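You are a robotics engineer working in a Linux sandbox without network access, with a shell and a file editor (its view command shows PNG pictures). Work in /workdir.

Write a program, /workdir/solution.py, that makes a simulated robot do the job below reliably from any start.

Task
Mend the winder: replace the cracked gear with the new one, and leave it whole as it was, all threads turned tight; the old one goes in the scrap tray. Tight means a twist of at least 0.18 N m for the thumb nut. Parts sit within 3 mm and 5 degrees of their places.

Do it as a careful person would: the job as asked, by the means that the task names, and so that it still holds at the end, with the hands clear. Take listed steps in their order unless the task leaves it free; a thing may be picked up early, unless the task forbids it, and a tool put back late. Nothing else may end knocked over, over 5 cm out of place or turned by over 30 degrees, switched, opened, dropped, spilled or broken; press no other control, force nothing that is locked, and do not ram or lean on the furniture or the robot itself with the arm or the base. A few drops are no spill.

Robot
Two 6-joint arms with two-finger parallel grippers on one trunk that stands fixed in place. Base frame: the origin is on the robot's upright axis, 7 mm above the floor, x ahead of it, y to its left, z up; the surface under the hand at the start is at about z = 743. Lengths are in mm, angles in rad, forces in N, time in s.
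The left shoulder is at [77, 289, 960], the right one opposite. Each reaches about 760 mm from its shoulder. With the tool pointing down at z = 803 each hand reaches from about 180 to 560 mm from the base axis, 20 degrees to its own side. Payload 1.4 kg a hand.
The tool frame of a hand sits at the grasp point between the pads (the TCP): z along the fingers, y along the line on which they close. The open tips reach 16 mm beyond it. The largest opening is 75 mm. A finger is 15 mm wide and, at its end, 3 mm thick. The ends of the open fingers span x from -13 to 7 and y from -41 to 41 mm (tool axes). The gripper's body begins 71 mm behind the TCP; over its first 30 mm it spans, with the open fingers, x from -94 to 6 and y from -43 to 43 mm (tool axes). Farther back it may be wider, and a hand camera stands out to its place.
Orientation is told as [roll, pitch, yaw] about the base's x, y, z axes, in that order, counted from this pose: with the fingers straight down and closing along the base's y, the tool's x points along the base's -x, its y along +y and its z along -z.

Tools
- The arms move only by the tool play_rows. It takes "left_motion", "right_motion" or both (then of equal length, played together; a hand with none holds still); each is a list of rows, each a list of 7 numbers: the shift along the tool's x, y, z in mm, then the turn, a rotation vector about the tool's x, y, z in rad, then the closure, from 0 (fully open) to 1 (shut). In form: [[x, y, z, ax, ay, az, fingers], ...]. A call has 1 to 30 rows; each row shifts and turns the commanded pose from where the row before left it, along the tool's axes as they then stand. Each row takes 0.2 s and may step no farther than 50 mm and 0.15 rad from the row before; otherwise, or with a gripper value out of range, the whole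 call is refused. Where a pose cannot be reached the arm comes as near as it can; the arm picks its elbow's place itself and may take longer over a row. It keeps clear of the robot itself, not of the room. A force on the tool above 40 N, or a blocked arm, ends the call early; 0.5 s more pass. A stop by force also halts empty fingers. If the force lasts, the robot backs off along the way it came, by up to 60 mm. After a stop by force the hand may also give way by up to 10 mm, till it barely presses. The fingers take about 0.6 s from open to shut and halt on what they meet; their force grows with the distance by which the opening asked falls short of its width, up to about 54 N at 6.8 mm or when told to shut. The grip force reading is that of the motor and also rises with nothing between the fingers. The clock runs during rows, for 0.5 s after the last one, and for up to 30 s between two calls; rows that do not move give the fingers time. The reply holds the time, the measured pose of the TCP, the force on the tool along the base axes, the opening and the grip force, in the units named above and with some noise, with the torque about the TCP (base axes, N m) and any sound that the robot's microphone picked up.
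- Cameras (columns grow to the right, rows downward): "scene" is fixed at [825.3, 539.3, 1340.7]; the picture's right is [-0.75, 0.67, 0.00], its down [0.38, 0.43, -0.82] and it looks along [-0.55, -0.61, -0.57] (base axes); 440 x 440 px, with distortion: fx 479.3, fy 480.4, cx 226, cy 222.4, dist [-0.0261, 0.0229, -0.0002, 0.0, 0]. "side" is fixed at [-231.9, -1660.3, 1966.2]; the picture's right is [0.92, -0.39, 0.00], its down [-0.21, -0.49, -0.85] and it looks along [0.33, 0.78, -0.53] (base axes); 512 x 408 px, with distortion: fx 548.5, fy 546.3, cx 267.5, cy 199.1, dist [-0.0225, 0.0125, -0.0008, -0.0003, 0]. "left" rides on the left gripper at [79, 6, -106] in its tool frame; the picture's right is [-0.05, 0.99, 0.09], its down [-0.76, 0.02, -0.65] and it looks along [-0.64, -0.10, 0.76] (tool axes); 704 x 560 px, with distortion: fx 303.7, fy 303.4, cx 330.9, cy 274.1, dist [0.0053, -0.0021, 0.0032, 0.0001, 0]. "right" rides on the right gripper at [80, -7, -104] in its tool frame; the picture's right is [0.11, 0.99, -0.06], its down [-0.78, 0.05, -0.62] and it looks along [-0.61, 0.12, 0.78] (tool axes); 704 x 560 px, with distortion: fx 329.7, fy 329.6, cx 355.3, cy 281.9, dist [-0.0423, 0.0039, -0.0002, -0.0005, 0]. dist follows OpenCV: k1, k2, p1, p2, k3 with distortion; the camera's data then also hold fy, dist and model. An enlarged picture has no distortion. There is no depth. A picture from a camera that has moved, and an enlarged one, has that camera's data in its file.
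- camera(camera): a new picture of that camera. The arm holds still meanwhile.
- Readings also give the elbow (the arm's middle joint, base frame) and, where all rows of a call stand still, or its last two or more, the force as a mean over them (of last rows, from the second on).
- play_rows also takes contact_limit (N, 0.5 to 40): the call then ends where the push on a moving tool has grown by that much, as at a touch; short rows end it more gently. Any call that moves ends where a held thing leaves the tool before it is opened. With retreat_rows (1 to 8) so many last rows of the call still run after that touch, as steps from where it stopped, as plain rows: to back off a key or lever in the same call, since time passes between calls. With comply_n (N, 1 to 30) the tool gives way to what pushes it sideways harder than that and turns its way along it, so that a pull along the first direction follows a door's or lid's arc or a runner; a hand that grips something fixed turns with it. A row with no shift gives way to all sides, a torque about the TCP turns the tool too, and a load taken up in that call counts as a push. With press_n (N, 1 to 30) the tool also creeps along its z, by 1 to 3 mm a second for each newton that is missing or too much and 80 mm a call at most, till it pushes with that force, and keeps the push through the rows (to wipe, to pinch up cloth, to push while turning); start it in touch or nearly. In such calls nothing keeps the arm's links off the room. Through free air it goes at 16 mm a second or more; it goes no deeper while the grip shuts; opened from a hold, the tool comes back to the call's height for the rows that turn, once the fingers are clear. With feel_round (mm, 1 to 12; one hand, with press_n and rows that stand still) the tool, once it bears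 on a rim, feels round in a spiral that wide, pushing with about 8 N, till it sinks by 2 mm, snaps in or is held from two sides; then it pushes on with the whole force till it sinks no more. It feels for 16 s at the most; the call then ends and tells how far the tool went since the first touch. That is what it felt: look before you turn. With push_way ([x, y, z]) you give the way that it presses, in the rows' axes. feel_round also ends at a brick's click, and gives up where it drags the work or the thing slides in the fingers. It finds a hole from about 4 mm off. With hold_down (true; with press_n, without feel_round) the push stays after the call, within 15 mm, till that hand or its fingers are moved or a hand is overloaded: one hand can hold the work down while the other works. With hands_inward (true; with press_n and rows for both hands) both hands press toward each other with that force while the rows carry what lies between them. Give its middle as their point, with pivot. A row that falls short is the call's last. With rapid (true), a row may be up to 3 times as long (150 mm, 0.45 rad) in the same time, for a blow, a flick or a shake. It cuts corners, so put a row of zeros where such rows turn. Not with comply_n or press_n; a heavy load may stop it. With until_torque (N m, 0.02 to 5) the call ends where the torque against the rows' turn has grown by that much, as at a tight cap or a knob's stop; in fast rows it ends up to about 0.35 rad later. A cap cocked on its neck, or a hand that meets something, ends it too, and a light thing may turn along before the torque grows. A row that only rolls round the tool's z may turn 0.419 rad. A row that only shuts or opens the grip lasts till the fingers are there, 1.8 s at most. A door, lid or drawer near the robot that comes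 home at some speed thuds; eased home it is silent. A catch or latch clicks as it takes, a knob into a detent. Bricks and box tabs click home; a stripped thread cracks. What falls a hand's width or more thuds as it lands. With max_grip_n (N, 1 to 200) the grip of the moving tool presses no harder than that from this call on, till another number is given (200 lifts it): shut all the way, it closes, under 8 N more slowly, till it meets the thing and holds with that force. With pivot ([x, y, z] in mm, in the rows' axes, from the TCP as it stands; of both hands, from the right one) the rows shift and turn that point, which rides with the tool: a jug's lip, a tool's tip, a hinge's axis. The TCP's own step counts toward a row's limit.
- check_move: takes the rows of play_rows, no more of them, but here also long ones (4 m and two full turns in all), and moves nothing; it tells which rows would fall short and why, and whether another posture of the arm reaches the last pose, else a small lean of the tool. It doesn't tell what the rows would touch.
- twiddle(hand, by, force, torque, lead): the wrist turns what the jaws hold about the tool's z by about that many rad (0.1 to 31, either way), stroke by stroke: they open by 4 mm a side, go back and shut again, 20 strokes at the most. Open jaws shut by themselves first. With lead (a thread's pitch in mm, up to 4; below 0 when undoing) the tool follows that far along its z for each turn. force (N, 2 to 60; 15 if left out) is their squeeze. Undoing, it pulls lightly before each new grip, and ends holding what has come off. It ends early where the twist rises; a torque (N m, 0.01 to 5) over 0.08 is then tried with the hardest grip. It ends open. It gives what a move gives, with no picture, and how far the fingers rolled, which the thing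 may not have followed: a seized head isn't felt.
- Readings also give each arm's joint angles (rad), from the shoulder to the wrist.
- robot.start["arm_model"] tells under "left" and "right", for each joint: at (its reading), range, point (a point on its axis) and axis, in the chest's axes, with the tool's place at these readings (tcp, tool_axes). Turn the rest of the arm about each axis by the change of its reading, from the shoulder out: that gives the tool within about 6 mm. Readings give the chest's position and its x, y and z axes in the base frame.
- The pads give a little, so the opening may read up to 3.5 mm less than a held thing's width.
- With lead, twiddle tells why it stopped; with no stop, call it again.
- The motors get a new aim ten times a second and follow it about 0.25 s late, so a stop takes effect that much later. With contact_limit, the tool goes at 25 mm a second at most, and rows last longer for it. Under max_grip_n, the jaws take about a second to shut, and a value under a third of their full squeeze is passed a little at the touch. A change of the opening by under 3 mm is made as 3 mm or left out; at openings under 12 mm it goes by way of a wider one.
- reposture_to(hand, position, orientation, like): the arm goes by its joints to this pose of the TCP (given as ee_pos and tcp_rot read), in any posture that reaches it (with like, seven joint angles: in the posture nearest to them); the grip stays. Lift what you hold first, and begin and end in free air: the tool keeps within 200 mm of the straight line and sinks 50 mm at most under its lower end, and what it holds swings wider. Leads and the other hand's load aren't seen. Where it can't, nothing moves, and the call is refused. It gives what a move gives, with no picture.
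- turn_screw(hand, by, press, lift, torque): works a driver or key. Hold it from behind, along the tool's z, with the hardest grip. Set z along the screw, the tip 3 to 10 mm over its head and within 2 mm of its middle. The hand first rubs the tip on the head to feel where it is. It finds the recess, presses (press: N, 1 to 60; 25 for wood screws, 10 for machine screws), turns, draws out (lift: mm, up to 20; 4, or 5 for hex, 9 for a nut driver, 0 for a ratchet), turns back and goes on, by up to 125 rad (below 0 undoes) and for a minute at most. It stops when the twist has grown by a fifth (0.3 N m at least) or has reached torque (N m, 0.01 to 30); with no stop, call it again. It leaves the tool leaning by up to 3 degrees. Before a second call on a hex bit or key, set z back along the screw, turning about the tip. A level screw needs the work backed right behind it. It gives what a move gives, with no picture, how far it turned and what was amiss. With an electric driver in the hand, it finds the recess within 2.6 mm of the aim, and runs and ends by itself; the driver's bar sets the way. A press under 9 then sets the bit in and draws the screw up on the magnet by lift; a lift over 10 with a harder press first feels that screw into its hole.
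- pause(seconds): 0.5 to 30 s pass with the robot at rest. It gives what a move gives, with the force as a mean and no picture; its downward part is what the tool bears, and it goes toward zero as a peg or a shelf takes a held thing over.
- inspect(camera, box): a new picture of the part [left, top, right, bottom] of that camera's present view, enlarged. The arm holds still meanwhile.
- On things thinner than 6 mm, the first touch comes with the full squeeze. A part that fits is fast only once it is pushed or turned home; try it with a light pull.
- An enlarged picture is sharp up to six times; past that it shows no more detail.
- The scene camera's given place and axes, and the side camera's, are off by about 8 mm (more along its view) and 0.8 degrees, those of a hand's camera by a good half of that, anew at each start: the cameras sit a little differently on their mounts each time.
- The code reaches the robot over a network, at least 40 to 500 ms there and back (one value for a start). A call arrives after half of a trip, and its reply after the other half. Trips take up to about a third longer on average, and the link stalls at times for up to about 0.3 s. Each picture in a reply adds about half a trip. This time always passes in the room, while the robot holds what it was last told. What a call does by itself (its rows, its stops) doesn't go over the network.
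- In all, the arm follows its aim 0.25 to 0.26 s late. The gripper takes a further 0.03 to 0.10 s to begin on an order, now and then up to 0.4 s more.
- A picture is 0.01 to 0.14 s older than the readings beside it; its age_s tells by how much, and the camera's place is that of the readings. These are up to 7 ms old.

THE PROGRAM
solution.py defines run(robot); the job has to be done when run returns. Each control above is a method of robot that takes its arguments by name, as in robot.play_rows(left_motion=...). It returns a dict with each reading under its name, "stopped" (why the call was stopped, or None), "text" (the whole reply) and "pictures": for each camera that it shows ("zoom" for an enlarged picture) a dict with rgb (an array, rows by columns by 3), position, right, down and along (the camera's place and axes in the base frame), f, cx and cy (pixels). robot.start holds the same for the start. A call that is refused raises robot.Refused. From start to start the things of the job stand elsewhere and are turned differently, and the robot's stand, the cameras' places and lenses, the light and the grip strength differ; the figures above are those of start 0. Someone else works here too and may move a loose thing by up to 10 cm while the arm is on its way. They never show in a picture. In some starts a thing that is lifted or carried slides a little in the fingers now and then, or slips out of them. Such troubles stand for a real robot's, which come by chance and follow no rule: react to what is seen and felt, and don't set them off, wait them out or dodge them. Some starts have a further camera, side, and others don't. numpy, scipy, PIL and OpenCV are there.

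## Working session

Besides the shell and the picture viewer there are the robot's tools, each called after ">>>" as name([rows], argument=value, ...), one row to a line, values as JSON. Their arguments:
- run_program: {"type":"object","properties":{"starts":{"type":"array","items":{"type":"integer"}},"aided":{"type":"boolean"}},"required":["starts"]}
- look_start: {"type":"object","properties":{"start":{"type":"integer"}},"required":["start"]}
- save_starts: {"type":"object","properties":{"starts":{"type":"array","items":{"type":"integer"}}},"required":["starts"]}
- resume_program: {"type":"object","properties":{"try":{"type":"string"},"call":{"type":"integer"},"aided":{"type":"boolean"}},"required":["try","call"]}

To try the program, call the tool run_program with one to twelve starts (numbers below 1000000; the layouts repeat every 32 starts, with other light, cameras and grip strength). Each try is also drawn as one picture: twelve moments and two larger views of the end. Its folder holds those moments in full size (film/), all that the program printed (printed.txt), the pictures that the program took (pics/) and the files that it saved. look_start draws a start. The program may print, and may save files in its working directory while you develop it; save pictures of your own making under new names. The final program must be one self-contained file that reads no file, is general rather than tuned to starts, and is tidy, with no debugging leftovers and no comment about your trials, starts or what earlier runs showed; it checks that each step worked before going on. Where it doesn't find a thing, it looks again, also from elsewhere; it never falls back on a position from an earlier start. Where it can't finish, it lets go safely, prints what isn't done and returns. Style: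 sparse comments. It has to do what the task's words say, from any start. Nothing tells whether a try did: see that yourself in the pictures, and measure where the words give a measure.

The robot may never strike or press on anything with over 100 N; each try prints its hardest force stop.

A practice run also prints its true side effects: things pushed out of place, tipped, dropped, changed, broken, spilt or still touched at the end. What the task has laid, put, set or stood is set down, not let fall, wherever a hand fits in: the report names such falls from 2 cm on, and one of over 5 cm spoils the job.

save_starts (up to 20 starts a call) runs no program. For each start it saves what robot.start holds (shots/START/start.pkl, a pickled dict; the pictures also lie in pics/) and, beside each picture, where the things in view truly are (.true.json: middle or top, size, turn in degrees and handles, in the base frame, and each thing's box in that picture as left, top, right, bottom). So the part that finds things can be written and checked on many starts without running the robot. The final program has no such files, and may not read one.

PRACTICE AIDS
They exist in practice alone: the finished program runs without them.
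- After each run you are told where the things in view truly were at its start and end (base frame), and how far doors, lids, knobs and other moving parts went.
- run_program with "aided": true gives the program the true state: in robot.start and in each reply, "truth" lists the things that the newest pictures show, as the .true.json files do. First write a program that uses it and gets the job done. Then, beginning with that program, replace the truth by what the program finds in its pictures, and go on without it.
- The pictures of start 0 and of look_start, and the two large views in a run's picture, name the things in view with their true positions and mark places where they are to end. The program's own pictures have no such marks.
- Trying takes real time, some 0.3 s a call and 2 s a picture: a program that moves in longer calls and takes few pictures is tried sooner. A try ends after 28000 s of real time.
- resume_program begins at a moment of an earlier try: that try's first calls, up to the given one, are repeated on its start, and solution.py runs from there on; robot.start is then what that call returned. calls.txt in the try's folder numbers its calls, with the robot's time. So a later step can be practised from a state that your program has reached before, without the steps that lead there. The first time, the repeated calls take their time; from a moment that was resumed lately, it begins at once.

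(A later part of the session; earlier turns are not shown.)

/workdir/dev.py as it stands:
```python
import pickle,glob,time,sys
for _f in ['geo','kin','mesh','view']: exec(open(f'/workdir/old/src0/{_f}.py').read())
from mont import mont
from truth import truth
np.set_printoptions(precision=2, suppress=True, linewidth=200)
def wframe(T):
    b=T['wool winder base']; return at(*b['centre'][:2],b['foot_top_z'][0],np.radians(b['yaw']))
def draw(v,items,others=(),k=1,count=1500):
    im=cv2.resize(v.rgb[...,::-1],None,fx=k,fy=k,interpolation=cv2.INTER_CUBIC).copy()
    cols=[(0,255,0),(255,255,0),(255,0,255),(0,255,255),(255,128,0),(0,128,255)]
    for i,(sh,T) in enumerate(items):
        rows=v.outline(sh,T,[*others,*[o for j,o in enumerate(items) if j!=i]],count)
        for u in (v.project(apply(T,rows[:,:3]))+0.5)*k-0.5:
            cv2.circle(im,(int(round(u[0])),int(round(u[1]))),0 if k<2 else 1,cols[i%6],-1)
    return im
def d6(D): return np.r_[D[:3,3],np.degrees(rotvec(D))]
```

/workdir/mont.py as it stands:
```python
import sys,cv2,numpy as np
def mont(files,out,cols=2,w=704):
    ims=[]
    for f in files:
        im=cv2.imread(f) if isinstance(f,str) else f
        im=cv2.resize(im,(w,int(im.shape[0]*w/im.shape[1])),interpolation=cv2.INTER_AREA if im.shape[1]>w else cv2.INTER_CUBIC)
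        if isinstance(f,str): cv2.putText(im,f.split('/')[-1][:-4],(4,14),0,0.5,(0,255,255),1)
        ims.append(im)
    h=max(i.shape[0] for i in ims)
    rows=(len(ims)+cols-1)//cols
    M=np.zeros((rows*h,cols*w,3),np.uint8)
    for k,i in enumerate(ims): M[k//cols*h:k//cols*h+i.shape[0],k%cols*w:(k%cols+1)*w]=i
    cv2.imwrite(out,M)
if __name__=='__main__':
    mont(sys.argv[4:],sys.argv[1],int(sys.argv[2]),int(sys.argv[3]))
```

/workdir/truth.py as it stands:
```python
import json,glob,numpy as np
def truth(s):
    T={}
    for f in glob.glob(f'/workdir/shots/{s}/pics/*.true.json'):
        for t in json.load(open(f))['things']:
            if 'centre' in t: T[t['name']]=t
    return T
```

```bash
cd /workdir && cat src/geo.py src/kin.py src/hand.py src/dev.py
```

```text
from collections import namedtuple
from contextlib import contextmanager, suppress
from copy import copy
from functools import lru_cache
from itertools import accumulate, chain, islice, tee

import numpy as np
import cv2
from scipy.linalg import block_diag
from scipy.ndimage import maximum_filter1d
from scipy.spatial.transform import Rotation

DOWN = np.diag([-1.0, 1.0, -1.0])


def rot(v):
    return cv2.Rodrigues(np.asarray(v, float))[0]


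def rotvec(R):
    return Rotation.from_matrix(R[:3, :3]).as_rotvec()


def pose(R=None, p=(0, 0, 0)):
    T = np.eye(4)
    if R is not None:
        T[:3, :3] = R
    T[:3, 3] = p
    return T


def at(x=0.0, y=0.0, z=0.0, yaw=0.0):
    return pose(rot([0, 0, yaw]), (x, y, z))


def inv(T):
    return pose(T[:3, :3].T, -T[:3, :3].T @ T[:3, 3])


def apply(T, P):
    return np.asarray(P, float) @ T[:3, :3].T + T[:3, 3]


def yaw_of(T):
    return np.arctan2(T[1, 0] - T[0, 1], T[0, 0] + T[1, 1])


def tilt_of(T):
    return np.arccos(np.clip(T[2, 2], -1, 1))


def wrap(angle, period=2 * np.pi):
    return (angle + period / 2) % period - period / 2


def gap(A, B):
    """Shift and turn, in the outer axes, that take B to A."""
    return np.r_[A[:3, 3] - B[:3, 3], rotvec(A[:3, :3] @ B[:3, :3].T)]


def nudge(T, step, about=None):
    about = T[:3, 3] if about is None else about
    R = rot(step[3:])
    return pose(R, about - R @ about + step[:3]) @ T


def line(A, B, pace, turn=0.05):
    step = gap(B, A)
    n = int(max(np.linalg.norm(step[:3]) / pace, np.linalg.norm(step[3:]) / turn)) + 1
    return [nudge(A, step * k / n) for k in range(1, n + 1)]


def read_pose(reply, side):
    R = Rotation.from_euler("xyz", reply[side + "_tcp_rot"]).as_matrix() @ DOWN
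    return pose(R, reply[side + "_ee_pos"])


def tool(p, yaw=0.0, lean=0.0, roll=0.0):
    """Tool pose at p; a positive lean points the fingers forward, away from the camera's side."""
    return pose(rot([0, 0, yaw]) @ rot([roll, 0, 0]) @ rot([0, -lean, 0]) @ DOWN, p)


class Chain:
    """One arm: swing, three bends in an upright plane, wrist roll and spin."""

    def __init__(self, start, side):
        m = start["arm_model"][side]
        used = [i for i, a in enumerate(m["axis"]) if np.any(a)]
        chest = pose(np.array(start["chest axes"]).T, start["chest position"])
        points = apply(chest, np.array(m["point"])[used])
        axes = unit(np.array(m["axis"])[used] @ chest[:3, :3].T)
        self.foot = np.r_[points[0, :2], points[1, 2]]
        swing = np.arctan2(-axes[1, 0], axes[1, 1])
        plane = inv(at(*self.foot, swing))
        points, axes = apply(plane, points), axes @ plane[:3, :3].T
        tcp = plane @ chest @ pose(rot(rotvec(np.array(m["tool_axes"]).T)), m["tcp"])
        along = np.linalg.lstsq(np.c_[axes[4], -axes[5]], points[5] - points[4], rcond=None)[0]
        wrist = points[4] + along[0] * axes[4]
        pitch, roll, spin = self.wrist_angles(tcp[:3, :3])
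        self.shoulder = points[1, 0]
        self.upper, self.fore = np.linalg.norm(np.diff(points[1:4], axis=0), axis=1)
        self.drop = rot([0, -pitch, 0]) @ (wrist - points[3]) * [1, 0, 1]
        self.wrist = apply(inv(tcp), wrist)
        self.tip = pose(DOWN) @ pose(p=-self.wrist)
        signs = np.sign([axes[0, 2], *axes[1:4, 1], axes[4] @ rot([0, pitch, 0])[:, 0], -axes[5] @ tcp[:3, 2]])
        spans = np.array(m["range"])[used] - np.array(m["at"])[used, None]
        self.low, self.high = np.sort(self.solve(inv(plane) @ tcp)[:, None] + signs[:, None] * spans).T

    @staticmethod
    def wrist_angles(R):
        R = R @ DOWN
        return np.arctan2(R[0, 2], R[2, 2]), np.arcsin(np.clip(-R[1, 2], -1, 1)), np.arctan2(R[1, 0], R[1, 1])

    def frames(self, q):
        links = [at(*self.foot, q[0]), pose(rot([0, q[1], 0]), (self.shoulder, 0, 0)),
                 pose(rot([0, q[2], 0]), (self.upper, 0, 0)), pose(rot([0, q[3], 0]), (self.fore, 0, 0)),
                 pose(rot([q[4], 0, 0]), self.drop), at(yaw=q[5]), self.tip]
        return list(accumulate(links, np.matmul))

    def forward(self, q):
        return self.frames(q)[-1]

    def jacobian(self, q):
        *joints, tip = self.frames(q)
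        axes = np.array([T[:3, k] for T, k in zip(joints, (2, 1, 1, 1, 0, 2))])
        return np.c_[np.cross(axes, [tip[:3, 3] - T[:3, 3] for T in joints]), axes].T

    def solve(self, goal):
        """Joint angles for a tool pose; out of reach, the elbow comes out nearly straight."""
        w = apply(goal, self.wrist) - self.foot
        swing = np.arctan2(w[1], w[0])
        pitch, roll, spin = self.wrist_angles(rot([0, 0, -swing]) @ goal[:3, :3])
        x, _, z = np.array([np.hypot(w[0], w[1]) - self.shoulder, 0, w[2]]) - rot([0, pitch, 0]) @ self.drop
        bend = np.arccos(np.clip((x * x + z * z - self.upper ** 2 - self.fore ** 2) / (2 * self.upper * self.fore), -1, 0.965))
        lift = np.arctan2(-z, x) - np.arctan2(self.fore * np.sin(bend), self.upper + self.fore * np.cos(bend))
        return np.array([swing, lift, bend, pitch - lift - bend, roll, spin])

    def room(self, q):
        return min((q - self.low).min(), (self.high - q).min(), q[2] - 0.34)


FRICTION = np.array([6, 26, 19, 18, 20, 13]) * 1e-3
STIFFNESS = np.array([80, 80, 80, 10, 10, 5]) * 1e3
PLAY = np.array([4, 2, 2, 3, 3, 2]) * 1e-3
TRUNK = 158
BULK = np.array([(x, side * y, z) for x, y, z in ((104, 28, -88), (104, 28, -135), (8, 72, -56), (8, 72, -130),
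                                                  (-96, 72, -56), (-96, 72, -130), (-10, 35, -240)) for side in (1, -1)])


def clearance(T):
    """How far a hand at this pose is ahead of the robot's body."""
    return apply(T, BULK)[:, 0].min() - TRUNK


class Trouble(Exception):
    """The job can't go on."""


class Mishap(Trouble):
    """A step has to be begun anew, after a search for the thing that was lost in it."""

    def __init__(self, text, lost=None):
        super().__init__(text)
        if lost:
            lost.lost = True


class Hand:
    """An arm that learns its own friction and, from pictures, how far its readings are off."""

    def __init__(self, robot, side):
        self.robot, self.side, self.reply = robot, side, robot.start
        self.chain = Chain(robot.start, side)
        self.aim, self.adrift = read_pose(robot.start, side), False
        self.q = self.chain.solve(self.aim)
        self.lens = View(robot.start["pictures"][side])
        self.mount = self.told_mount = inv(self.aim) @ self.lens.pose
        self.closure, self.held, self.grip, self.balked = 0.0, None, None, []
        self.friction, self.bias = FRICTION.copy(), np.zeros(6)
        # Joint offsets, sag of the three bends, place of the arm's foot, and play that changes on the way.
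        self.errors = np.zeros(21)
        self.cov = np.diag(np.r_[[0.04] * 6, [0.02] * 3, 20, 20, 12, 0.006, 0.006, 0.05, PLAY] ** 2)

    def reading(self, name):
        return np.array(self.reply[f"{self.side}_{name}"])

    def model(self, q, errors):
        frames = self.chain.frames(q)
        weight = apply(frames[-1], self.chain.wrist)
        levers = np.array([(weight - T[:3, 3]) @ frames[0][:3, 0] for T in frames[1:4]]) / 400
        bent = q + errors[:6] + errors[15:] + np.r_[0, errors[6:9] * levers, 0, 0]
        return nudge(self.chain.forward(bent), errors[9:15], self.chain.foot)

    @property
    def pose(self):
        return self.model(self.q, self.errors)

    @property
    def camera(self):
        return self.pose @ self.mount

    def joints(self, goal, rounds=4):
        q = self.chain.solve(goal)
        for _ in range(rounds):
            q = self.chain.solve(goal @ inv(self.model(q, self.errors)) @ self.chain.forward(q))
        return q

    def slopes(self, arm):
        now = self.pose @ arm
        return np.array([gap(self.model(self.q, self.errors + d) @ arm, now) for d in 1e-4 * np.eye(21)]).T / 1e-4

    def doubt(self, point):
        J = self.slopes(inv(self.pose) @ pose(p=point))
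        return np.sqrt(np.diag(J @ self.cov @ J.T))

    def calibrate(self, seen, point, spread):
        arm, prior = inv(seen) @ pose(p=point), self.errors
        self.cov[15:, 15:] += np.diag(PLAY ** 2 / 4)
        for _ in range(2):
            J = self.slopes(arm)
            gain = self.cov @ J.T @ np.linalg.inv(J @ self.cov @ J.T + np.diag(spread ** 2))
            self.errors = prior + gain @ (gap(seen @ arm, self.pose @ arm) + J @ (self.errors - prior))
        self.cov -= gain @ J @ self.cov

    def loosen(self, point, shift, turn):
        """Allows for the winder having crept about this point."""
        x, y, _ = self.chain.foot - point
        ways = np.zeros((3, 21))
        ways[:, [9, 10, 14]] = [[shift, 0, 0], [0, shift, 0], [-y * turn, x * turn, turn]]
        self.cov += ways.T @ ways

    def moved_to(self, reading):
        q = self.chain.solve(reading)
        kept = np.exp(-np.sum((q - self.q) ** 2) / 0.15)
        fade = np.r_[np.ones(15), np.full(6, kept)]
        self.q, self.errors, self.cov = q, self.errors * fade, self.cov * np.outer(fade, fade)
        self.cov[15:, 15:] += np.diag(PLAY ** 2 * (1 - kept ** 2))
        if self.held:
            self.held.pose = self.pose @ self.grip

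    def call(self, control, **arguments):
        self.reply = getattr(self.robot, control)(**arguments)
        self.moved_to(read_pose(self.reply, self.side))

    def picture(self, point=None, radius=None):
        if point is None:
            view = View(self.robot.camera(camera=self.side)["pictures"][self.side])
        else:
            p, size = apply(inv(self.camera), point), self.lens.size
            scale = self.lens.f / max(p[2], 30)
            half = size / 2 * np.clip(2 * radius * scale / size[1], 1 / 6, 1)
            middle = np.clip(p[:2] * scale + self.lens.c, half, size - half)
            box = [int(v) for v in (*(middle - half), *(middle + half))]
            view = View(self.robot.inspect(camera=self.side, box=box)["pictures"]["zoom"])
        self.moved_to(view.pose @ inv(self.told_mount))
        return view

    def play(self, qs, **options):
        """Commands these joint angles, a row each. Tells whether all of them ran."""
        rows = []
        for q in qs:
            goal = self.chain.forward(np.clip(q, self.chain.low, self.chain.high))
            for T in line(self.aim, at(x=max(0, -clearance(goal))) @ goal, 48, 0.148):
                step = inv(self.aim) @ T
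                shift, turn = step[:3, 3].round(1), rotvec(step).round(4)
                self.aim = self.aim @ pose(rot(turn), shift)
                rows.append([float(v) for v in (*shift, *turn, self.closure)])
        for k in range(0, len(rows), 30):
            self.call("play_rows", **{self.side + "_motion": rows[k:k + 30]}, **options)
            stopped = self.reply["stopped"] or "out of reach" in self.reply["text"]
            if stopped:
                self.aim, self.adrift = read_pose(self.reply, self.side), True
            if self.held and self.reading("width") < self.held.jaws.width - 9:
                thing, self.held = self.held, None
                thing.askew = True
                raise Mishap(f"the {thing.name} slipped from the fingers", thing)
            if stopped:
                return False
        return True

    def regain_aim(self):
        """After a stop the commanded pose is known only roughly; a move to a stated pose fixes it."""
        self.aim, self.adrift = read_pose(self.reply, self.side), False
        self.call("reposture_to", hand=self.side, position=self.reading("ee_pos").tolist(),
                  orientation=self.reading("tcp_rot").tolist(), like=self.reading("joint angles").tolist())

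    def lead(self, way, pull=0.0):
        """How far the command has to lead the joints for them to move that way, pulling up with this force."""
        pull += self.held.weight if self.held else 0
        return self.bias + way * self.friction + self.chain.jacobian(self.q)[2] * pull / STIFFNESS

    def feel_friction(self):
        middle, down, lags = self.q, np.array([1, 1, 1, -1, 1, 1]), []
        for way in (down, -down) * 2:
            path = np.linspace(self.q + way * self.friction, middle + way * (self.friction + 0.035), 9)
            self.play([*path, path[-1]])
            lags.append(path[-1] - self.q)
        self.bias = np.mean(lags, 0)
        self.friction = np.mean(np.abs(lags - self.bias), 0)
        self.relax()

    def relax(self):
        return self.play([self.q + self.bias])

    def arrive(self, rows, q, way, learn=False, **options):
        """Plays the rows, then eases off. In free air, what is missing corrects the friction's figures."""
        done = self.play(rows + [rows[-1]] * 2 + [q + self.lead(0)] * 2, **options)
        if done and learn:
            short = np.clip(q - self.q, -0.012, 0.012) * (np.abs(way) == 1)
            self.bias = self.bias + 0.35 * short
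            self.friction = np.clip(self.friction + 0.35 * way * short, 0.3 * FRICTION, 2.5 * FRICTION)
        return done

    def follow(self, poses, pull=0.0, **options):
        """Moves through the poses, each joint's command leading by what its friction holds it back."""
        qs = np.array([self.q] + [self.joints(T) for T in poses])
        k = np.arange(len(poses))
        ways = np.clip((qs[np.minimum(k + 2, len(poses))] - qs[np.maximum(k - 1, 0)]) / 0.006, -1, 1)
        return self.arrive(list(qs[1:] + self.lead(ways, pull)), qs[-1], ways[-1], **options)

    def glide(self, goal, pace=5.0, **how):
        return self.follow(line(self.pose, goal, pace), **how)

    def settle(self, goal, rise, beyond=0.0, push=0.0, learn=False):
        """Comes down on the goal from above, each joint from a known side; then goes on beyond it, or pushes."""
        q, top = self.joints(goal), self.joints(at(z=rise) @ goal)
        way = np.where(q - self.joints(at(z=8) @ goal) < -0.002, -1, 1)
        slack = way * np.maximum(0, 0.014 - way * (q - top))
        rows = [self.q + (top - self.q) * k + self.lead(np.clip((top - self.q) / 0.006, -1, 1)) for k in (0.5, 1)]
        rows += [top - slack + self.lead(-way)] * 2 + [top - slack + self.lead(way)]
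        qs = [self.joints(at(z=z) @ goal) for z in np.linspace(rise, -beyond, int((rise + beyond) / 4) + 2)]
        rows += list(qs + self.lead(way)) + [qs[-1] + self.lead(way, -f) for f in np.arange(push, 0, -1.5)[::-1]]
        return self.arrive(rows, qs[-1], way, learn)

    def feel_round(self, aim, radius, push):
        """Circles about the aim under a light push, so that a part that bears on a rim finds its hole."""
        k = np.linspace(0, 1, 49)[1:, None]
        spiral = radius * np.minimum(k / 0.8, (1 - k) / 0.2) * np.tile(circle(1, n=8), (6, 1))
        self.follow([at(x, y) @ aim for x, y in spiral], pull=-push)

    def open(self, width):
        self.closure = float(np.clip(1 - width / 75, 0, 1))
        self.play([self.q + self.bias] * 3)

    def shut(self, force):
        self.closure = 1.0
        self.play([self.q + self.bias] * 7, max_grip_n=force)
        return float(self.reading("width"))


import pickle, time, os
np.set_printoptions(precision=2, suppress=True, linewidth=200)
DEG = np.array([1, 1, 1, 57.3, 57.3, 57.3])
LOG = open('log.txt', 'w')
ST = dict(call=0, truth={}, t0=time.time())
def log(*a): print(' '.join(' '.join(map(str, (f"[{ST['call']}]", *a))).split()).replace('[ ', '['), file=LOG, flush=True)
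def d6(D): return np.r_[D[:3, 3], np.degrees(rotvec(D))]
NAMES = {'winder': 'wool winder base', 'bridge': 'gear bridge', 'cone': 'winding cone'}
class Spy:
    def __init__(s, r):
        s.r = r; s.start = r.start; s.Refused = r.Refused; s.note(r.start)
    def note(s, rep):
        for t in rep.get('truth') or []:
            if 'centre' in t: ST['truth'][t['name']] = dict(t, call=ST['call'])
    def __getattr__(s, name):
        def f(**k):
            ST['call'] += 1
            rep = getattr(s.r, name)(**k); s.note(rep); ST['t'] = rep.get('t', ST.get('t'))
            for p in (rep.get('pictures') or {}).values(): ST['pic'] = p
            extra = [l for l in rep['text'].split('\n') if l and not l.startswith(('t:', 'left_', 'right_', 'chest', 'left joints allow', 'right joints allow'))]
            if any('left the tool' in l for l in extra): log('SLIP', ST['t'])
            if extra and name not in ('inspect', 'camera'): log('   TEXT', name, extra)
            return rep
        return f
def true_pose(name):
    t = ST['truth'][NAMES.get(name, name)]
    return at(*t['centre'][:2], t['foot_top_z'][0], np.radians(t['yaw']))
def rel_str(job, thing, old=False):
    P = inv(job.base.pose) @ thing.pose
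    s = f"{P[:3, 3].round(1)} y{np.degrees(yaw_of(P)):.1f} t{np.degrees(tilt_of(P)):.1f}"
    t = ST['truth'].get(NAMES.get(thing.name, thing.name))
    if t and (old or t['call'] == ST['call']) and 'wool winder base' in ST['truth']:
        Q = inv(true_pose('winder')) @ true_pose(thing.name) @ at(y=-97 * (thing.name == 'leaflet')) if thing is not job.base else true_pose('winder')
        s += f" TRUE {Q[:3, 3].round().astype(int)} y{np.degrees(yaw_of(Q)):.0f} t{t['tilt']}"
    return s
def pstr(T): return f"{T[:3, 3].round(1)} yaw {np.degrees(yaw_of(T)):.1f} tilt {np.degrees(tilt_of(T)):.1f}"
def snap(job, hand, tag=''):
    with open('snaps.pkl', 'ab') as f:
        pickle.dump(dict(call=ST['call'], tag=tag, side=hand.side, camera=hand.camera, mount=hand.mount, width=float(hand.reading('width')),
                         q=hand.q, errors=hand.errors, cov=hand.cov, held=hand.held and hand.held.name, grip=hand.grip,
                         poses={t.name: t.pose for t in job.known()}, seated=[t.name for t in job.known() if t.seated],
                         flags={t.name: (t.lost, t.askew, t.fallen) for t in job.things}, truth={k: v for k, v in ST['truth'].items()}), f)
def wrap_method(cls, name, after):
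    old = getattr(cls, name)
    def f(self, *a, **k):
        r = old(self, *a, **k); after(self, r, *a, **k); return r
    setattr(cls, name, f)
def _look(self, r, hand, thing, *a, **k):
    snap(self, hand, thing.name)
    log('LOOK', hand.side, thing.name, r, ST.pop('w', ''), ST.pop('m', ''), rel_str(self, thing))
wrap_method(Sight, 'look', _look)
def _mw(self, r, hand, view, point, doubt):
    c = hand.camera
    ST['w'] = f"W {r[0]:.2f} {(gap(c @ inv(r[1]) @ inv(c) @ pose(p=point), pose(p=point)) * DEG).round(1)}"
wrap_method(Sight, 'match_winder', _mw)
def _m(self, r, hand, view, thing, starts, *a, **k): ST['m'] = f"M {r[0]:.2f} {(gap(r[1], starts[0]) * DEG).round(1)}"
wrap_method(Sight, 'match', _m)
def _r(self, r, hand, thing, place): snap(self, hand, 'rec ' + thing.name); log('REC', thing.name, r, apply(inv(self.base.pose), place).round(), ST.pop('m', '')[:6], round(time.time() - ST['t0']))
wrap_method(Search, 'recognise', _r)
def checkpoint(job, tag):
    st = dict(call=ST['call'], truth=ST['truth'], extra={k: v for k, v in job.__dict__.items() if isinstance(v, (np.ndarray, float, int))},
              hands=[{k: (v.name if k == 'held' and v else v) for k, v in h.__dict__.items() if k not in ('robot', 'reply', 'chain', 'lens')} for h in job.hands],
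              chains=[h.chain.__dict__ for h in job.hands], lens=[dict(f=h.lens.f, cx=h.lens.c[0], cy=h.lens.c[1], right=[1, 0, 0], down=[0, 1, 0], along=[0, 0, 1], position=[0, 0, 0]) for h in job.hands],
              things={t.name: (t.pose, t.seated, t.lost, t.askew, t.fallen) for t in job.things})
    pickle.dump(st, open(f"ck_{ST['call']}.pkl", 'wb')); log('CHECKPOINT', tag, round(time.time() - ST['t0']), ST.get('t'))
def resume(robot):
    import base64, zlib
    st = pickle.loads(zlib.decompress(base64.b64decode(STATE))); ST['call'], ST['truth'] = st['call'], st['truth']
    def init(self, robot, side):
        i = side == 'right'; self.__dict__.update(st['hands'][i]); self.robot, self.reply = robot, robot.start
        self.chain = Chain.__new__(Chain); self.chain.__dict__.update(st['chains'][i]); self.lens = View(dict(st['lens'][i], rgb=np.zeros((560, 704, 3))))
    Hand.__init__ = init
    job = Job(Spy(robot)); job.__dict__.update(st['extra'])
    rep = job.robot.pause(seconds=0.5)
    for t in job.things:
        t.pose, t.seated, t.lost, t.askew, t.fallen = (*st['things'][t.name], False, False)[:5]
        for h in job.hands:
            h.reply = rep
            if h.held == t.name: h.held = t
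    return job
```

```bash
cd /workdir && cat src/view.py | head -200; cat /tmp/t8.py; cat /tmp/t9.py; cat /tmp/t7.py; cat exp/drop.py; cat exp/drop2.py
```

```text
class View:
    """One picture, free of distortion. Poses given to it are in the camera's frame."""

    def __init__(self, pic):
        rgb = np.ascontiguousarray(pic["rgb"], dtype=np.uint8)
        self.f, self.c = float(pic["f"]), np.array([pic["cx"], pic["cy"]], float)
        if pic.get("dist") is not None:
            K = np.array([[self.f, 0, self.c[0]], [0, pic["fy"], self.c[1]], [0, 0, 1]])
            plain = K.copy()
            plain[1, 1] = self.f
            maps = cv2.initUndistortRectifyMap(K, np.array(pic["dist"], float), None, plain, rgb.shape[1::-1], cv2.CV_32F)
            rgb = cv2.remap(rgb, *maps, cv2.INTER_LINEAR, borderMode=cv2.BORDER_REPLICATE)
        self.rgb = rgb
        self.size = np.array(rgb.shape[1::-1])
        self.smooth = cv2.GaussianBlur(rgb.astype(np.float32), (0, 0), 0.9)
        axes = np.array([pic["right"], pic["down"], pic["along"]], float).T
        self.pose = pose(rot(rotvec(axes)), pic["position"])
        self.maps, self.free = {}, np.ones(rgb.shape[:2], np.float32)

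    def warmth(self):
        """The same view with wood bright and all that is grey or white dark, whatever the shading."""
        twin, (red, _, blue) = copy(self), np.moveaxis(self.smooth, 2, 0)
        twin.smooth, twin.maps = np.dstack([80 + 300 * (red - blue) / (red + blue + 20)] * 3), {}
        return twin

    def project(self, P):
        return self.f * P[..., :2] / np.maximum(P[..., 2:], 1.0) + self.c

    def colours(self, uv):
        uv = np.asarray(uv, np.float32)
        return cv2.remap(self.smooth, uv[..., 0], uv[..., 1], cv2.INTER_LINEAR, borderMode=cv2.BORDER_REPLICATE)

    def blank(self, items):
        """Leaves what these shapes cover out of all searches."""
        free = np.ones_like(self.free)
        for P in [apply(T, solid.edges[:, 0]) for shape, T in items for solid in shape if len(solid.faces)]:
            if P[:, 2].min() > 10:
                cv2.fillConvexPoly(free, cv2.convexHull(self.project(P).astype(np.int32)), 0)
        self.maps, self.free = {}, self.free * cv2.erode(free, np.ones((9, 9)))

    def outline(self, shape, T, others=(), count=500, border=3):
        """Points on the visible edges of a shape: place, direction, outward side and contrast's sign."""
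        eye = inv(T)[:3, 3]
        drawn = [s for s in shape if s.drawn]
        E = np.concatenate([s.edges for s in drawn])
        facing = np.einsum("ijk,ik->ij", E[:, 2:], eye - E[:, 0]) > 0
        rim = facing[:, 0] != facing[:, 1]
        tone = np.concatenate([np.full(len(s.edges), s.tone) for s in drawn]) * rim
        sharp = np.concatenate([s.sharp for s in drawn])
        ends = apply(T, E[:, :2])
        index = np.flatnonzero((rim | sharp & facing.any(1)) & (ends[..., 2].min(1) > 15))
        if not len(index):
            return np.zeros((0, 12))
        uv = self.project(ends[index])
        length = np.minimum(np.linalg.norm(uv[:, 1] - uv[:, 0], axis=1), 4000)
        total = np.cumsum(length)
        s = np.arange(1.0, total[-1], max(2.0, total[-1] / (12 * count)))
        k = np.searchsorted(total, s)
        part, k = 1 - (total[k] - s) / length[k], index[k]
        P = E[k, 0] + part[:, None] * (E[k, 1] - E[k, 0])
        rows = np.c_[P, unit(E[k, 1] - E[k, 0]), unit(E[k, 2] + E[k, 3]), tone[k], k, part]
        uv = self.project(apply(T, P))
        rows = rows[np.all((uv > border) & (uv < self.size - 1 - border), 1)]
        rows = rows[np.unique(np.linspace(0, len(rows) - 1, min(len(rows), 2 * count)).astype(int))]
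        for solids, S in [*others, (shape, T)]:
            D = inv(S) @ T
            origin, Q = apply(D, eye), apply(D, rows[:, :3])
            seen = np.ones(len(rows), bool)
            for solid in solids:
                seen[seen] = ~solid.hides(origin, Q[seen])
            rows = rows[seen]
        return rows

    def normals(self, rows, T):
        P = apply(T, rows[:, :3])
        uv = self.project(P)
        t = unit(self.project(P + 0.1 * rows[:, 3:6] @ T[:3, :3].T) - uv)
        n = np.c_[-t[:, 1], t[:, 0]]
        out = self.project(P + 0.1 * rows[:, 6:9] @ T[:3, :3].T) - uv
        return uv, n * np.where(np.sum(n * out, 1) < 0, -1, 1)[:, None]

    def crossings(self, uv, n, tone, reach):
        """The strongest picture edges along each normal: offsets in pixels and weights."""
        s = np.arange(-reach - 2, reach + 3)
        t = np.c_[n[:, 1], -n[:, 0]]
        lines = [self.colours((uv + d * t)[:, None] + s[None, :, None] * n[:, None]) for d in (-2, 0, 2)]
        line = sum(lines) / 3
        slope = (line[:, 2:] - line[:, :-2]) / 2
        g = np.linalg.norm(slope, axis=2)
        askew = np.linalg.norm(lines[2] - lines[0], axis=2)[:, 2:-2] / 4
        a, b, c = g[:, :-2], g[:, 1:-1], g[:, 2:]
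        peak = (b >= a) & (b > c) & (b > 1.8 * askew)
        offset = s[2:-2] + 0.5 * (a - c) / np.minimum(a - 2 * b + c, -1e-6) * peak
        faint = 1.5 + 0.02 * line[:, 2:-2].mean(2)
        weight = peak * b ** 2 / (b ** 2 + faint ** 2) * (b > 0.5 * faint)
        weight *= np.where(tone[:, None] * slope[:, 1:-1].sum(2) > 0, 0.2, 1)
        best = np.argsort(-weight, 1)[:, :5]
        return np.take_along_axis(offset, best, 1), np.take_along_axis(weight, best, 1)

    def edge_maps(self, scale):
        """Nearness to picture edges, for twelve directions, at a coarser scale."""
        if scale not in self.maps:
            small = cv2.resize(self.smooth, None, fx=1 / scale, fy=1 / scale, interpolation=cv2.INTER_AREA)
            gx, gy = cv2.Scharr(small, -1, 1, 0) / 32, cv2.Scharr(small, -1, 0, 1) / 32
            xx, yy, xy = (gx * gx).sum(2), (gy * gy).sum(2), (gx * gy).sum(2)
            angle, g = 0.5 * np.arctan2(2 * xy, xx - yy), np.hypot(xx - yy, 2 * xy)
            strength = g / (g + (2.5 + 0.03 * small.mean(2)) ** 2 + 0.5 * cv2.dilate(g, np.ones((3, 3))))
            strength *= cv2.resize(self.free, g.shape[::-1])
            maps = []
            for k in range(12):
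                m = cv2.GaussianBlur(1.5 * strength * np.cos(angle - k * np.pi / 12) ** 12, (0, 0), 0.8)
                maps.append((m - 0.7 * cv2.blur(m, (11, 11))).astype(np.float32))
            self.maps[scale] = np.array(maps)
        return self.maps[scale]

    def slide(self, items, reach, hiders=(), scale=3, count=120):
        """Best match of shapes shifted together by up to reach pixels: its score and the shift in space."""
        found = []
        for shape, T in items:
            rows = self.outline(shape, T, [*hiders, *[o for o in items if o[0] is not shape]], count, -reach // 2)
            found.append(np.column_stack([*self.normals(rows, T), apply(T, rows[:, :3])]))
        found = np.concatenate(found)
        if len(found) < 12:
            return 0.0, np.eye(4)
        maps = self.edge_maps(scale)
        bins = np.round(np.arctan2(found[:, 3], found[:, 2]) * 12 / np.pi).astype(int) % 12
        r = int(np.ceil(reach / scale))
        votes = np.zeros((2 * r + 1, 2 * r + 1), np.float32)
        for k, (u, v) in zip(bins, np.round((found[:, :2] + 0.5) / scale - 0.5).astype(int) - r):
            patch = maps[k, max(v, 0):max(v + 2 * r + 1, 0), max(u, 0):max(u + 2 * r + 1, 0)]
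            votes[max(-v, 0):, max(-u, 0):][:patch.shape[0], :patch.shape[1]] += patch
        votes *= 1 - 0.15 * np.add.outer(*[np.linspace(-1, 1, 2 * r + 1) ** 2] * 2)
        v, u = np.unravel_index(votes.argmax(), votes.shape)
        a = found[:, 4:].mean(0)
        b = np.r_[(self.project(a) + scale * np.array([u - r, v - r]) - self.c) / self.f, 1]
        return float(votes.max() / (len(found) + 20)), pose(p=b * a[2] - a)


class Guess:
    """A shape's pose in the camera's frame, to be refined. Slack is its spread about the prior."""

    def __init__(self, shape, T, slack, prior=None, about=(0, 0, 0)):
        self.shape, self.pose, self.slack = shape, T, np.array(slack, float)
        self.prior = T if prior is None else prior
        self.about = pose(p=about)
        self.score, self.count, self.sides = 0.0, 0, np.zeros((2, 8))

    def rate(self, hits, uv, normal):
        outward = normal * np.sign(np.sum(normal * (uv - uv.mean(0)), 1, keepdims=True))
        facing = np.maximum(outward @ circle(1, n=8).T, 0) ** 2
        self.score, self.sides = float(hits.mean()), np.array([hits @ facing, facing.sum(0)])

    def weakest(self, unseen):
        """The score of the side that fits worst; a side out of sight counts as given."""
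        return float(np.min((self.sides[0] + 3 * unseen * self.score) / (self.sides[1] + 3)))

    def offset(self):
        return gap(self.pose @ self.about, self.prior @ self.about)


def refine(view, guesses, axes, hiders=(), sway=(1e-5,) * 6, pivot=np.zeros(3), reaches=(12, 6, 3), count=200):
    """Fits the guesses to the picture's edges. Slacks count along the given axes; sway is the slack of
    them all together, about the pivot. Returns how they moved together, and how surely."""
    n = 6 * len(guesses)
    turn = np.kron(np.eye(2), axes)
    stiff = block_diag(*[turn @ np.diag(1 / np.square(s)) @ turn.T for s in [*[g.slack for g in guesses], sway]])
    scene = np.eye(4)
    for reach in reaches:
        found = []
        for i, g in enumerate(guesses):
            rows = view.outline(g.shape, g.pose, [*hiders, *[(o.shape, o.pose) for o in guesses if o is not g]], count)
            g.score, g.count, g.sides = 0.0, len(rows), np.zeros((2, 8))
            if len(rows) > 3:
                uv, normal = view.normals(rows, g.pose)
                found.append((i, g, rows, uv, normal, *view.crossings(uv, normal, rows[:, 9], reach)))
        for width in np.geomspace(reach / 2, reach / 4, 5):
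            H = stiff.copy()
            b = -stiff @ np.concatenate([g.offset() for g in guesses] + [gap(scene @ pose(p=pivot), pose(p=pivot))])
            for i, g, rows, uv, normal, offset, weight in found:
                Q = apply(g.pose, rows[:, :3])
                r = offset - np.sum((view.project(Q) - uv) * normal, 1)[:, None]
                w = weight ** 2 * np.exp(-0.5 * (r / width) ** 2)
                w /= (w.sum(1, keepdims=True) + 0.2) * (3 * width) ** 2
                d = view.f / Q[:, 2:] * np.c_[normal, -np.sum(normal * Q[:, :2], 1) / Q[:, 2]]
                J = np.c_[d, np.cross(Q - (g.pose @ g.about)[:3, 3], d), d, np.cross(Q - pivot, d)]
                k = np.r_[6 * i:6 * i + 6, n:n + 6]
                H[np.ix_(k, k)] += J.T @ (J * w.sum(1)[:, None])
                b[k] += J.T @ (w * r).sum(1)
                g.rate((weight * np.exp(-0.5 * (r / 1.3) ** 2)).max(1), uv, normal)
            step = np.linalg.solve(H, b)
            shift = nudge(np.eye(4), step[n:], pivot)
            scene = shift @ scene
            for g, own in zip(guesses, step[:n].reshape(-1, 6)):
                g.pose, g.prior = shift @ nudge(g.pose, own, (g.pose @ g.about)[:3, 3]), shift @ g.prior
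    return scene, np.sqrt(np.diag(turn.T @ np.linalg.inv(H)[n:, n:] @ turn))
from lib import *
import re
def cases():
    for d in sorted(glob.glob('/workdir/runs/02[4-9]_*')+glob.glob('/workdir/runs/03*')):
        if not os.path.exists(d+'/log.txt'): continue
        for l in open(d+'/log.txt'):
            m=re.match(r'\[(\d+)\] recognise bridge ([\d.]+)',l)
            if m: yield d,int(m[1]),l.strip()
if __name__=='__main__':
    for d,c,l in cases(): print(os.path.basename(d),l[:130])
import sys; sys.path.insert(0,'/tmp')
from t8 import *
C=list(cases())[int(sys.argv[1])::2]
for d,c,l in C:
    st=int(d.split('start')[-1]);B=bench(st%32)
    s=[s for s in snaps(d) if s['call']>=c][0];h=restore(B,s);v=View(loadpic(d,c));t=B.bridge
    if 'TRUE' not in l or float(l.split()[3])<.45: continue
    t.askew=True;t0=time.time();T0=t.pose;full=t.shape;out=''
    top=[Solid((rect(-116,116,-19,19),8)),*full[1:]]
    for sh in ([prism(rect(-116,116,-19,19),0,8,drawn=False),*top],full+top):
        t.shape=sh;T=T0
        s1,T=B.best_match(h,v,t,[[X] for X in spun([T@at(x) for x in range(-56,57,28)],np.pi)],25,0.)
        s2,T=B.best_match(h,v,t,[[T@at(z=8)@pose(rot([r,0,0]))@at(z=-8)] for r in np.arange(-3,4)*.1],25,0.)
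        P=inv(B.base.pose)@T
        out+=f'| {s1:.2f} {s2:.2f} {P[:3,3].round().astype(int)} y{np.degrees(yaw_of(P)):.0f} t{np.degrees(tilt_of(P)):.0f} '
    print(st,c,' '.join(out.split()),l[l.index('TRUE'):],flush=True)
from lib import *
ims=[]
for st,c,n in ((175,212,'bridge'),(160,553,'crank'),(161,303,'new'),(162,71,'cone'),(163,97,'crank'),(164,967,'nut'),(168,341,'nut'),(172,423,'nut')):
    d=rundir(28,st);B=bench(st%32)
    s=[s for s in snaps(d) if s['call']>=c][0];h=restore(B,s);v=View(loadpic(d,c));t=getattr(B,n)
    im=draw(v,[(t.shape,inv(h.camera)@t.pose)],B.hiders(h,t),k=2,count=200);cv2.putText(im,f'{st}:{c}',(10,50),0,2,(0,255,255),3);ims.append(im)
mont(ims,'/tmp/m.png',4,480)
SALT, CHANCE = 0, 0.25
_take, _follow = Job.take, Hand.follow
def take(self, hand, thing):
    first = hand.held is not thing
    _take(self, hand, thing)
    if 'rng' not in ST: ST['rng'] = np.random.default_rng(int(abs(self.base.pose[:3, 3]).sum() * 100) + SALT)
    if first and not thing.askew and ST.get('last') is not thing and ST['rng'].random() < (0.5 if thing is self.bridge else CHANCE): ST['drop'] = ST['rng'].uniform(20, 150)
    elif first: ST.pop('drop', 0)
    ST['last'] = thing
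def follow(self, poses, *a, **k):
    if self.held and 'drop' in ST:
        d = np.cumsum(np.linalg.norm(np.diff([T[:3, 3] for T in [self.pose, *poses]], axis=0), axis=1))
        if d[-1] > ST['drop']:
            n = int(np.searchsorted(d, ST.pop('drop'))) + 1
            _follow(self, poses[:n], *a, **k); log('DEV DROP', self.held.name)
            self.open(self.reading('width') + 8); self.play([self.q + self.bias] * 4); self.shut(40); poses = poses[n - 1:]
        else: ST['drop'] -= d[-1]
    return _follow(self, poses, *a, **k)
Job.take, Hand.follow = take, follow
import traceback
# takes the winder apart, then drops parts again and again and gets them back
def run(robot):
    job = resume(robot) if 'STATE' in globals() else Job(Spy(robot))
    try:
        for k, (name, *step) in enumerate(job.steps()[:4]):
            job.persist(*step); job.done = k + 1; checkpoint(job, name)
        rng = np.random.default_rng(int(abs(job.base.pose[:3, 3]).sum() * 100))
        for k in range(3):
            for step in (job.take_off, job.refit):
                ST['drop'] = rng.uniform(30, 170); log('CYCLE', k, step.__name__)
                job.persist(step, job.bridge); checkpoint(job, f'cycle {k} {step.__name__}')
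        log('ALL DONE')
    except Exception: log('FAILED', traceback.format_exc()[-500:])
_follow = Hand.follow
def follow(self, poses, *a, **k):
    if self.held and self.held.name == 'bridge' and 'drop' in ST:
        d = np.cumsum(np.linalg.norm(np.diff([T[:3, 3] for T in [self.pose, *poses]], axis=0), axis=1))
        if d[-1] > ST['drop']:
            n = int(np.searchsorted(d, ST.pop('drop'))) + 1
            _follow(self, poses[:n], *a, **k); log('DEV DROP', self.held.name)
            self.open(self.reading('width') + 8); self.play([self.q + self.bias] * 4); self.shut(40); poses = poses[n - 1:]
        else: ST['drop'] -= d[-1]
    return _follow(self, poses, *a, **k)
Hand.follow = follow
```

```bash
cd /workdir && cat lib.py | head -120; cat sum.sh; ls runs | tail -14; ls old
```

```text
import pickle,glob,time,sys,os
for _f in ['geo','kin','mesh','view','shapes','hand','things','sight','plan','search','job']:
    if os.path.exists(f'/workdir/src/{_f}.py'): exec(compile(open(f'/workdir/src/{_f}.py').read(),f'/workdir/src/{_f}.py','exec'))
from mont import mont
log=rel_str=lambda *a:None
DEG=np.array([1,1,1,57.3,57.3,57.3])
from truth import truth
np.set_printoptions(precision=2, suppress=True, linewidth=200)
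def wframe(T):
    b=T['wool winder base']; return at(*b['centre'][:2],b['foot_top_z'][0],np.radians(b['yaw']))
def draw(v,items,others=(),k=1,count=1000):
    im=cv2.resize(v.rgb[...,::-1],None,fx=k,fy=k,interpolation=cv2.INTER_CUBIC).copy()
    cols=[(0,255,0),(255,255,0),(255,0,255),(0,255,255),(255,128,0),(0,128,255)]
    for i,(sh,T) in enumerate(items):
        rows=v.outline(sh,T,[*others,*[o for j,o in enumerate(items) if j!=i]],count)
        for u in (v.project(apply(T,rows[:,:3]))+0.5)*k-0.5:
            cv2.circle(im,(int(round(u[0])),int(round(u[1]))),0 if k<2 else 1,cols[i%6],-1)
    return im
def d6(D): return np.r_[D[:3,3],np.degrees(rotvec(D))]
import json
from PIL import Image
def rundir(n,st=None):
    return sorted(glob.glob(f'/workdir/runs/{int(n):03d}_*' if st is None else f'/workdir/runs/{int(n):03d}_start{st}'))[0]
def snaps(d):
    out=[]
    with open(d+'/snaps.pkl','rb') as f:
        while True:
            try: out.append(pickle.load(f))
            except EOFError: return out
def loadpic(d,call):
    C=[int(l.split()[0]) for l in open(d+'/calls.txt') if l.split()[-1] in('inspect','camera')]
    F=sorted([f for f in glob.glob(d+'/pics/*.png') if not os.path.basename(f).startswith('000')],key=lambda f:int(os.path.basename(f).split('_')[0]))
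    f=F[C.index(call)-len(C)];p=json.load(open(f[:-3]+'json'));p['rgb']=np.array(Image.open(f).convert('RGB'));return p
class _R: pass
def bench(st=0,cls=None):
    r=_R();r.start=pickle.load(open(f'/workdir/shots/{st}/start.pkl','rb'));return (cls or Job)(r)
def restore(B,s):
    h=B.hands[s['side']=='right']
    for o in B.hands: o.held=None
    h.mount,h.q,h.errors,h.cov,h.grip=s['mount'],s['q'],s['errors'].copy(),s['cov'].copy(),s['grip'];h.reply={h.side+'_width':s['width']}
    for t in B.things:
        t.pose=s['poses'].get(t.name);t.seated=t.name in s['seated']
        t.lost,t.askew,t.fallen=s.get('flags',{}).get(t.name,(False,)*3)
        if t.name==s['held']: h.held=t
    return h
def overlay(d,s,B,k=1):
    v=View(loadpic(d,s['call']));eye=inv(s['camera'])
    items=[(t.shape,eye@s['poses'][t.name]) for t in B.things if t.name in s['poses'] and any(x.drawn for x in t.shape)]+[(finger_shape(s['width']),inv(s['mount']))]
    im=draw(v,items,k=k,count=250);cv2.putText(im,f"{s['call']} {s['tag']}",(5,20),0,.7,(0,255,255),2);return im
def from_ck(n,st,last=True):
    "bench restored from a run's last checkpoint and last snaps"
    d=rundir(n,st);B=bench(st%32);f=max(glob.glob(d+'/ck_*.pkl'),key=lambda f:int(f.split('_')[-1][:-4]));c=pickle.load(open(f,'rb'))
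    B.__dict__.update(c['extra'])
    for h,x,ch in zip(B.hands,c['hands'],c['chains']): h.__dict__.update(x);h.held=None;h.chain.__dict__.update(ch)
    for s in snaps(d):
        if last is True or s['call']<=last: restore(B,s)
    return B
def plan_map(B,extra=()):
    im=np.dstack([B.top*100+B.bare*100]*3).astype(np.uint8)
    for t in B.known():
        for u in Terrain.cells(apply(t.pose,t.points)): im[u[1],u[0]]=(0,0,255)
    for P in extra:
        for u in Terrain.cells(P): im[u[1],u[0]]=(0,255,0)
    for h in B.hands: cv2.circle(im,tuple(int(x) for x in Terrain.cells(h.chain.foot)),5,(255,0,0),-1)
    return np.ascontiguousarray(im[100:800,0:450].transpose(1,0,2)[::-1,::-1])
#!/bin/bash
# sum.sh run : one short report per start
for d in /workdir/runs/$(printf %03d $1)_*; do echo "== $(basename $d): $(grep CHECKPOINT $d/log.txt | tail -1 | cut -c1-80)"; grep -E "MISHAP|ALL DONE|upright" $d/log.txt | cut -c1-120 | head -${2:-8}; grep FAILED $d/log.txt | tail -c 130; done
027_start141
027_start143
028_start141
028_start160
028_start161
028_start162
028_start163
028_start164
028_start166
028_start168
028_start169
028_start171
028_start172
028_start175
src0
src21
src23
src26
src27
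src28
```

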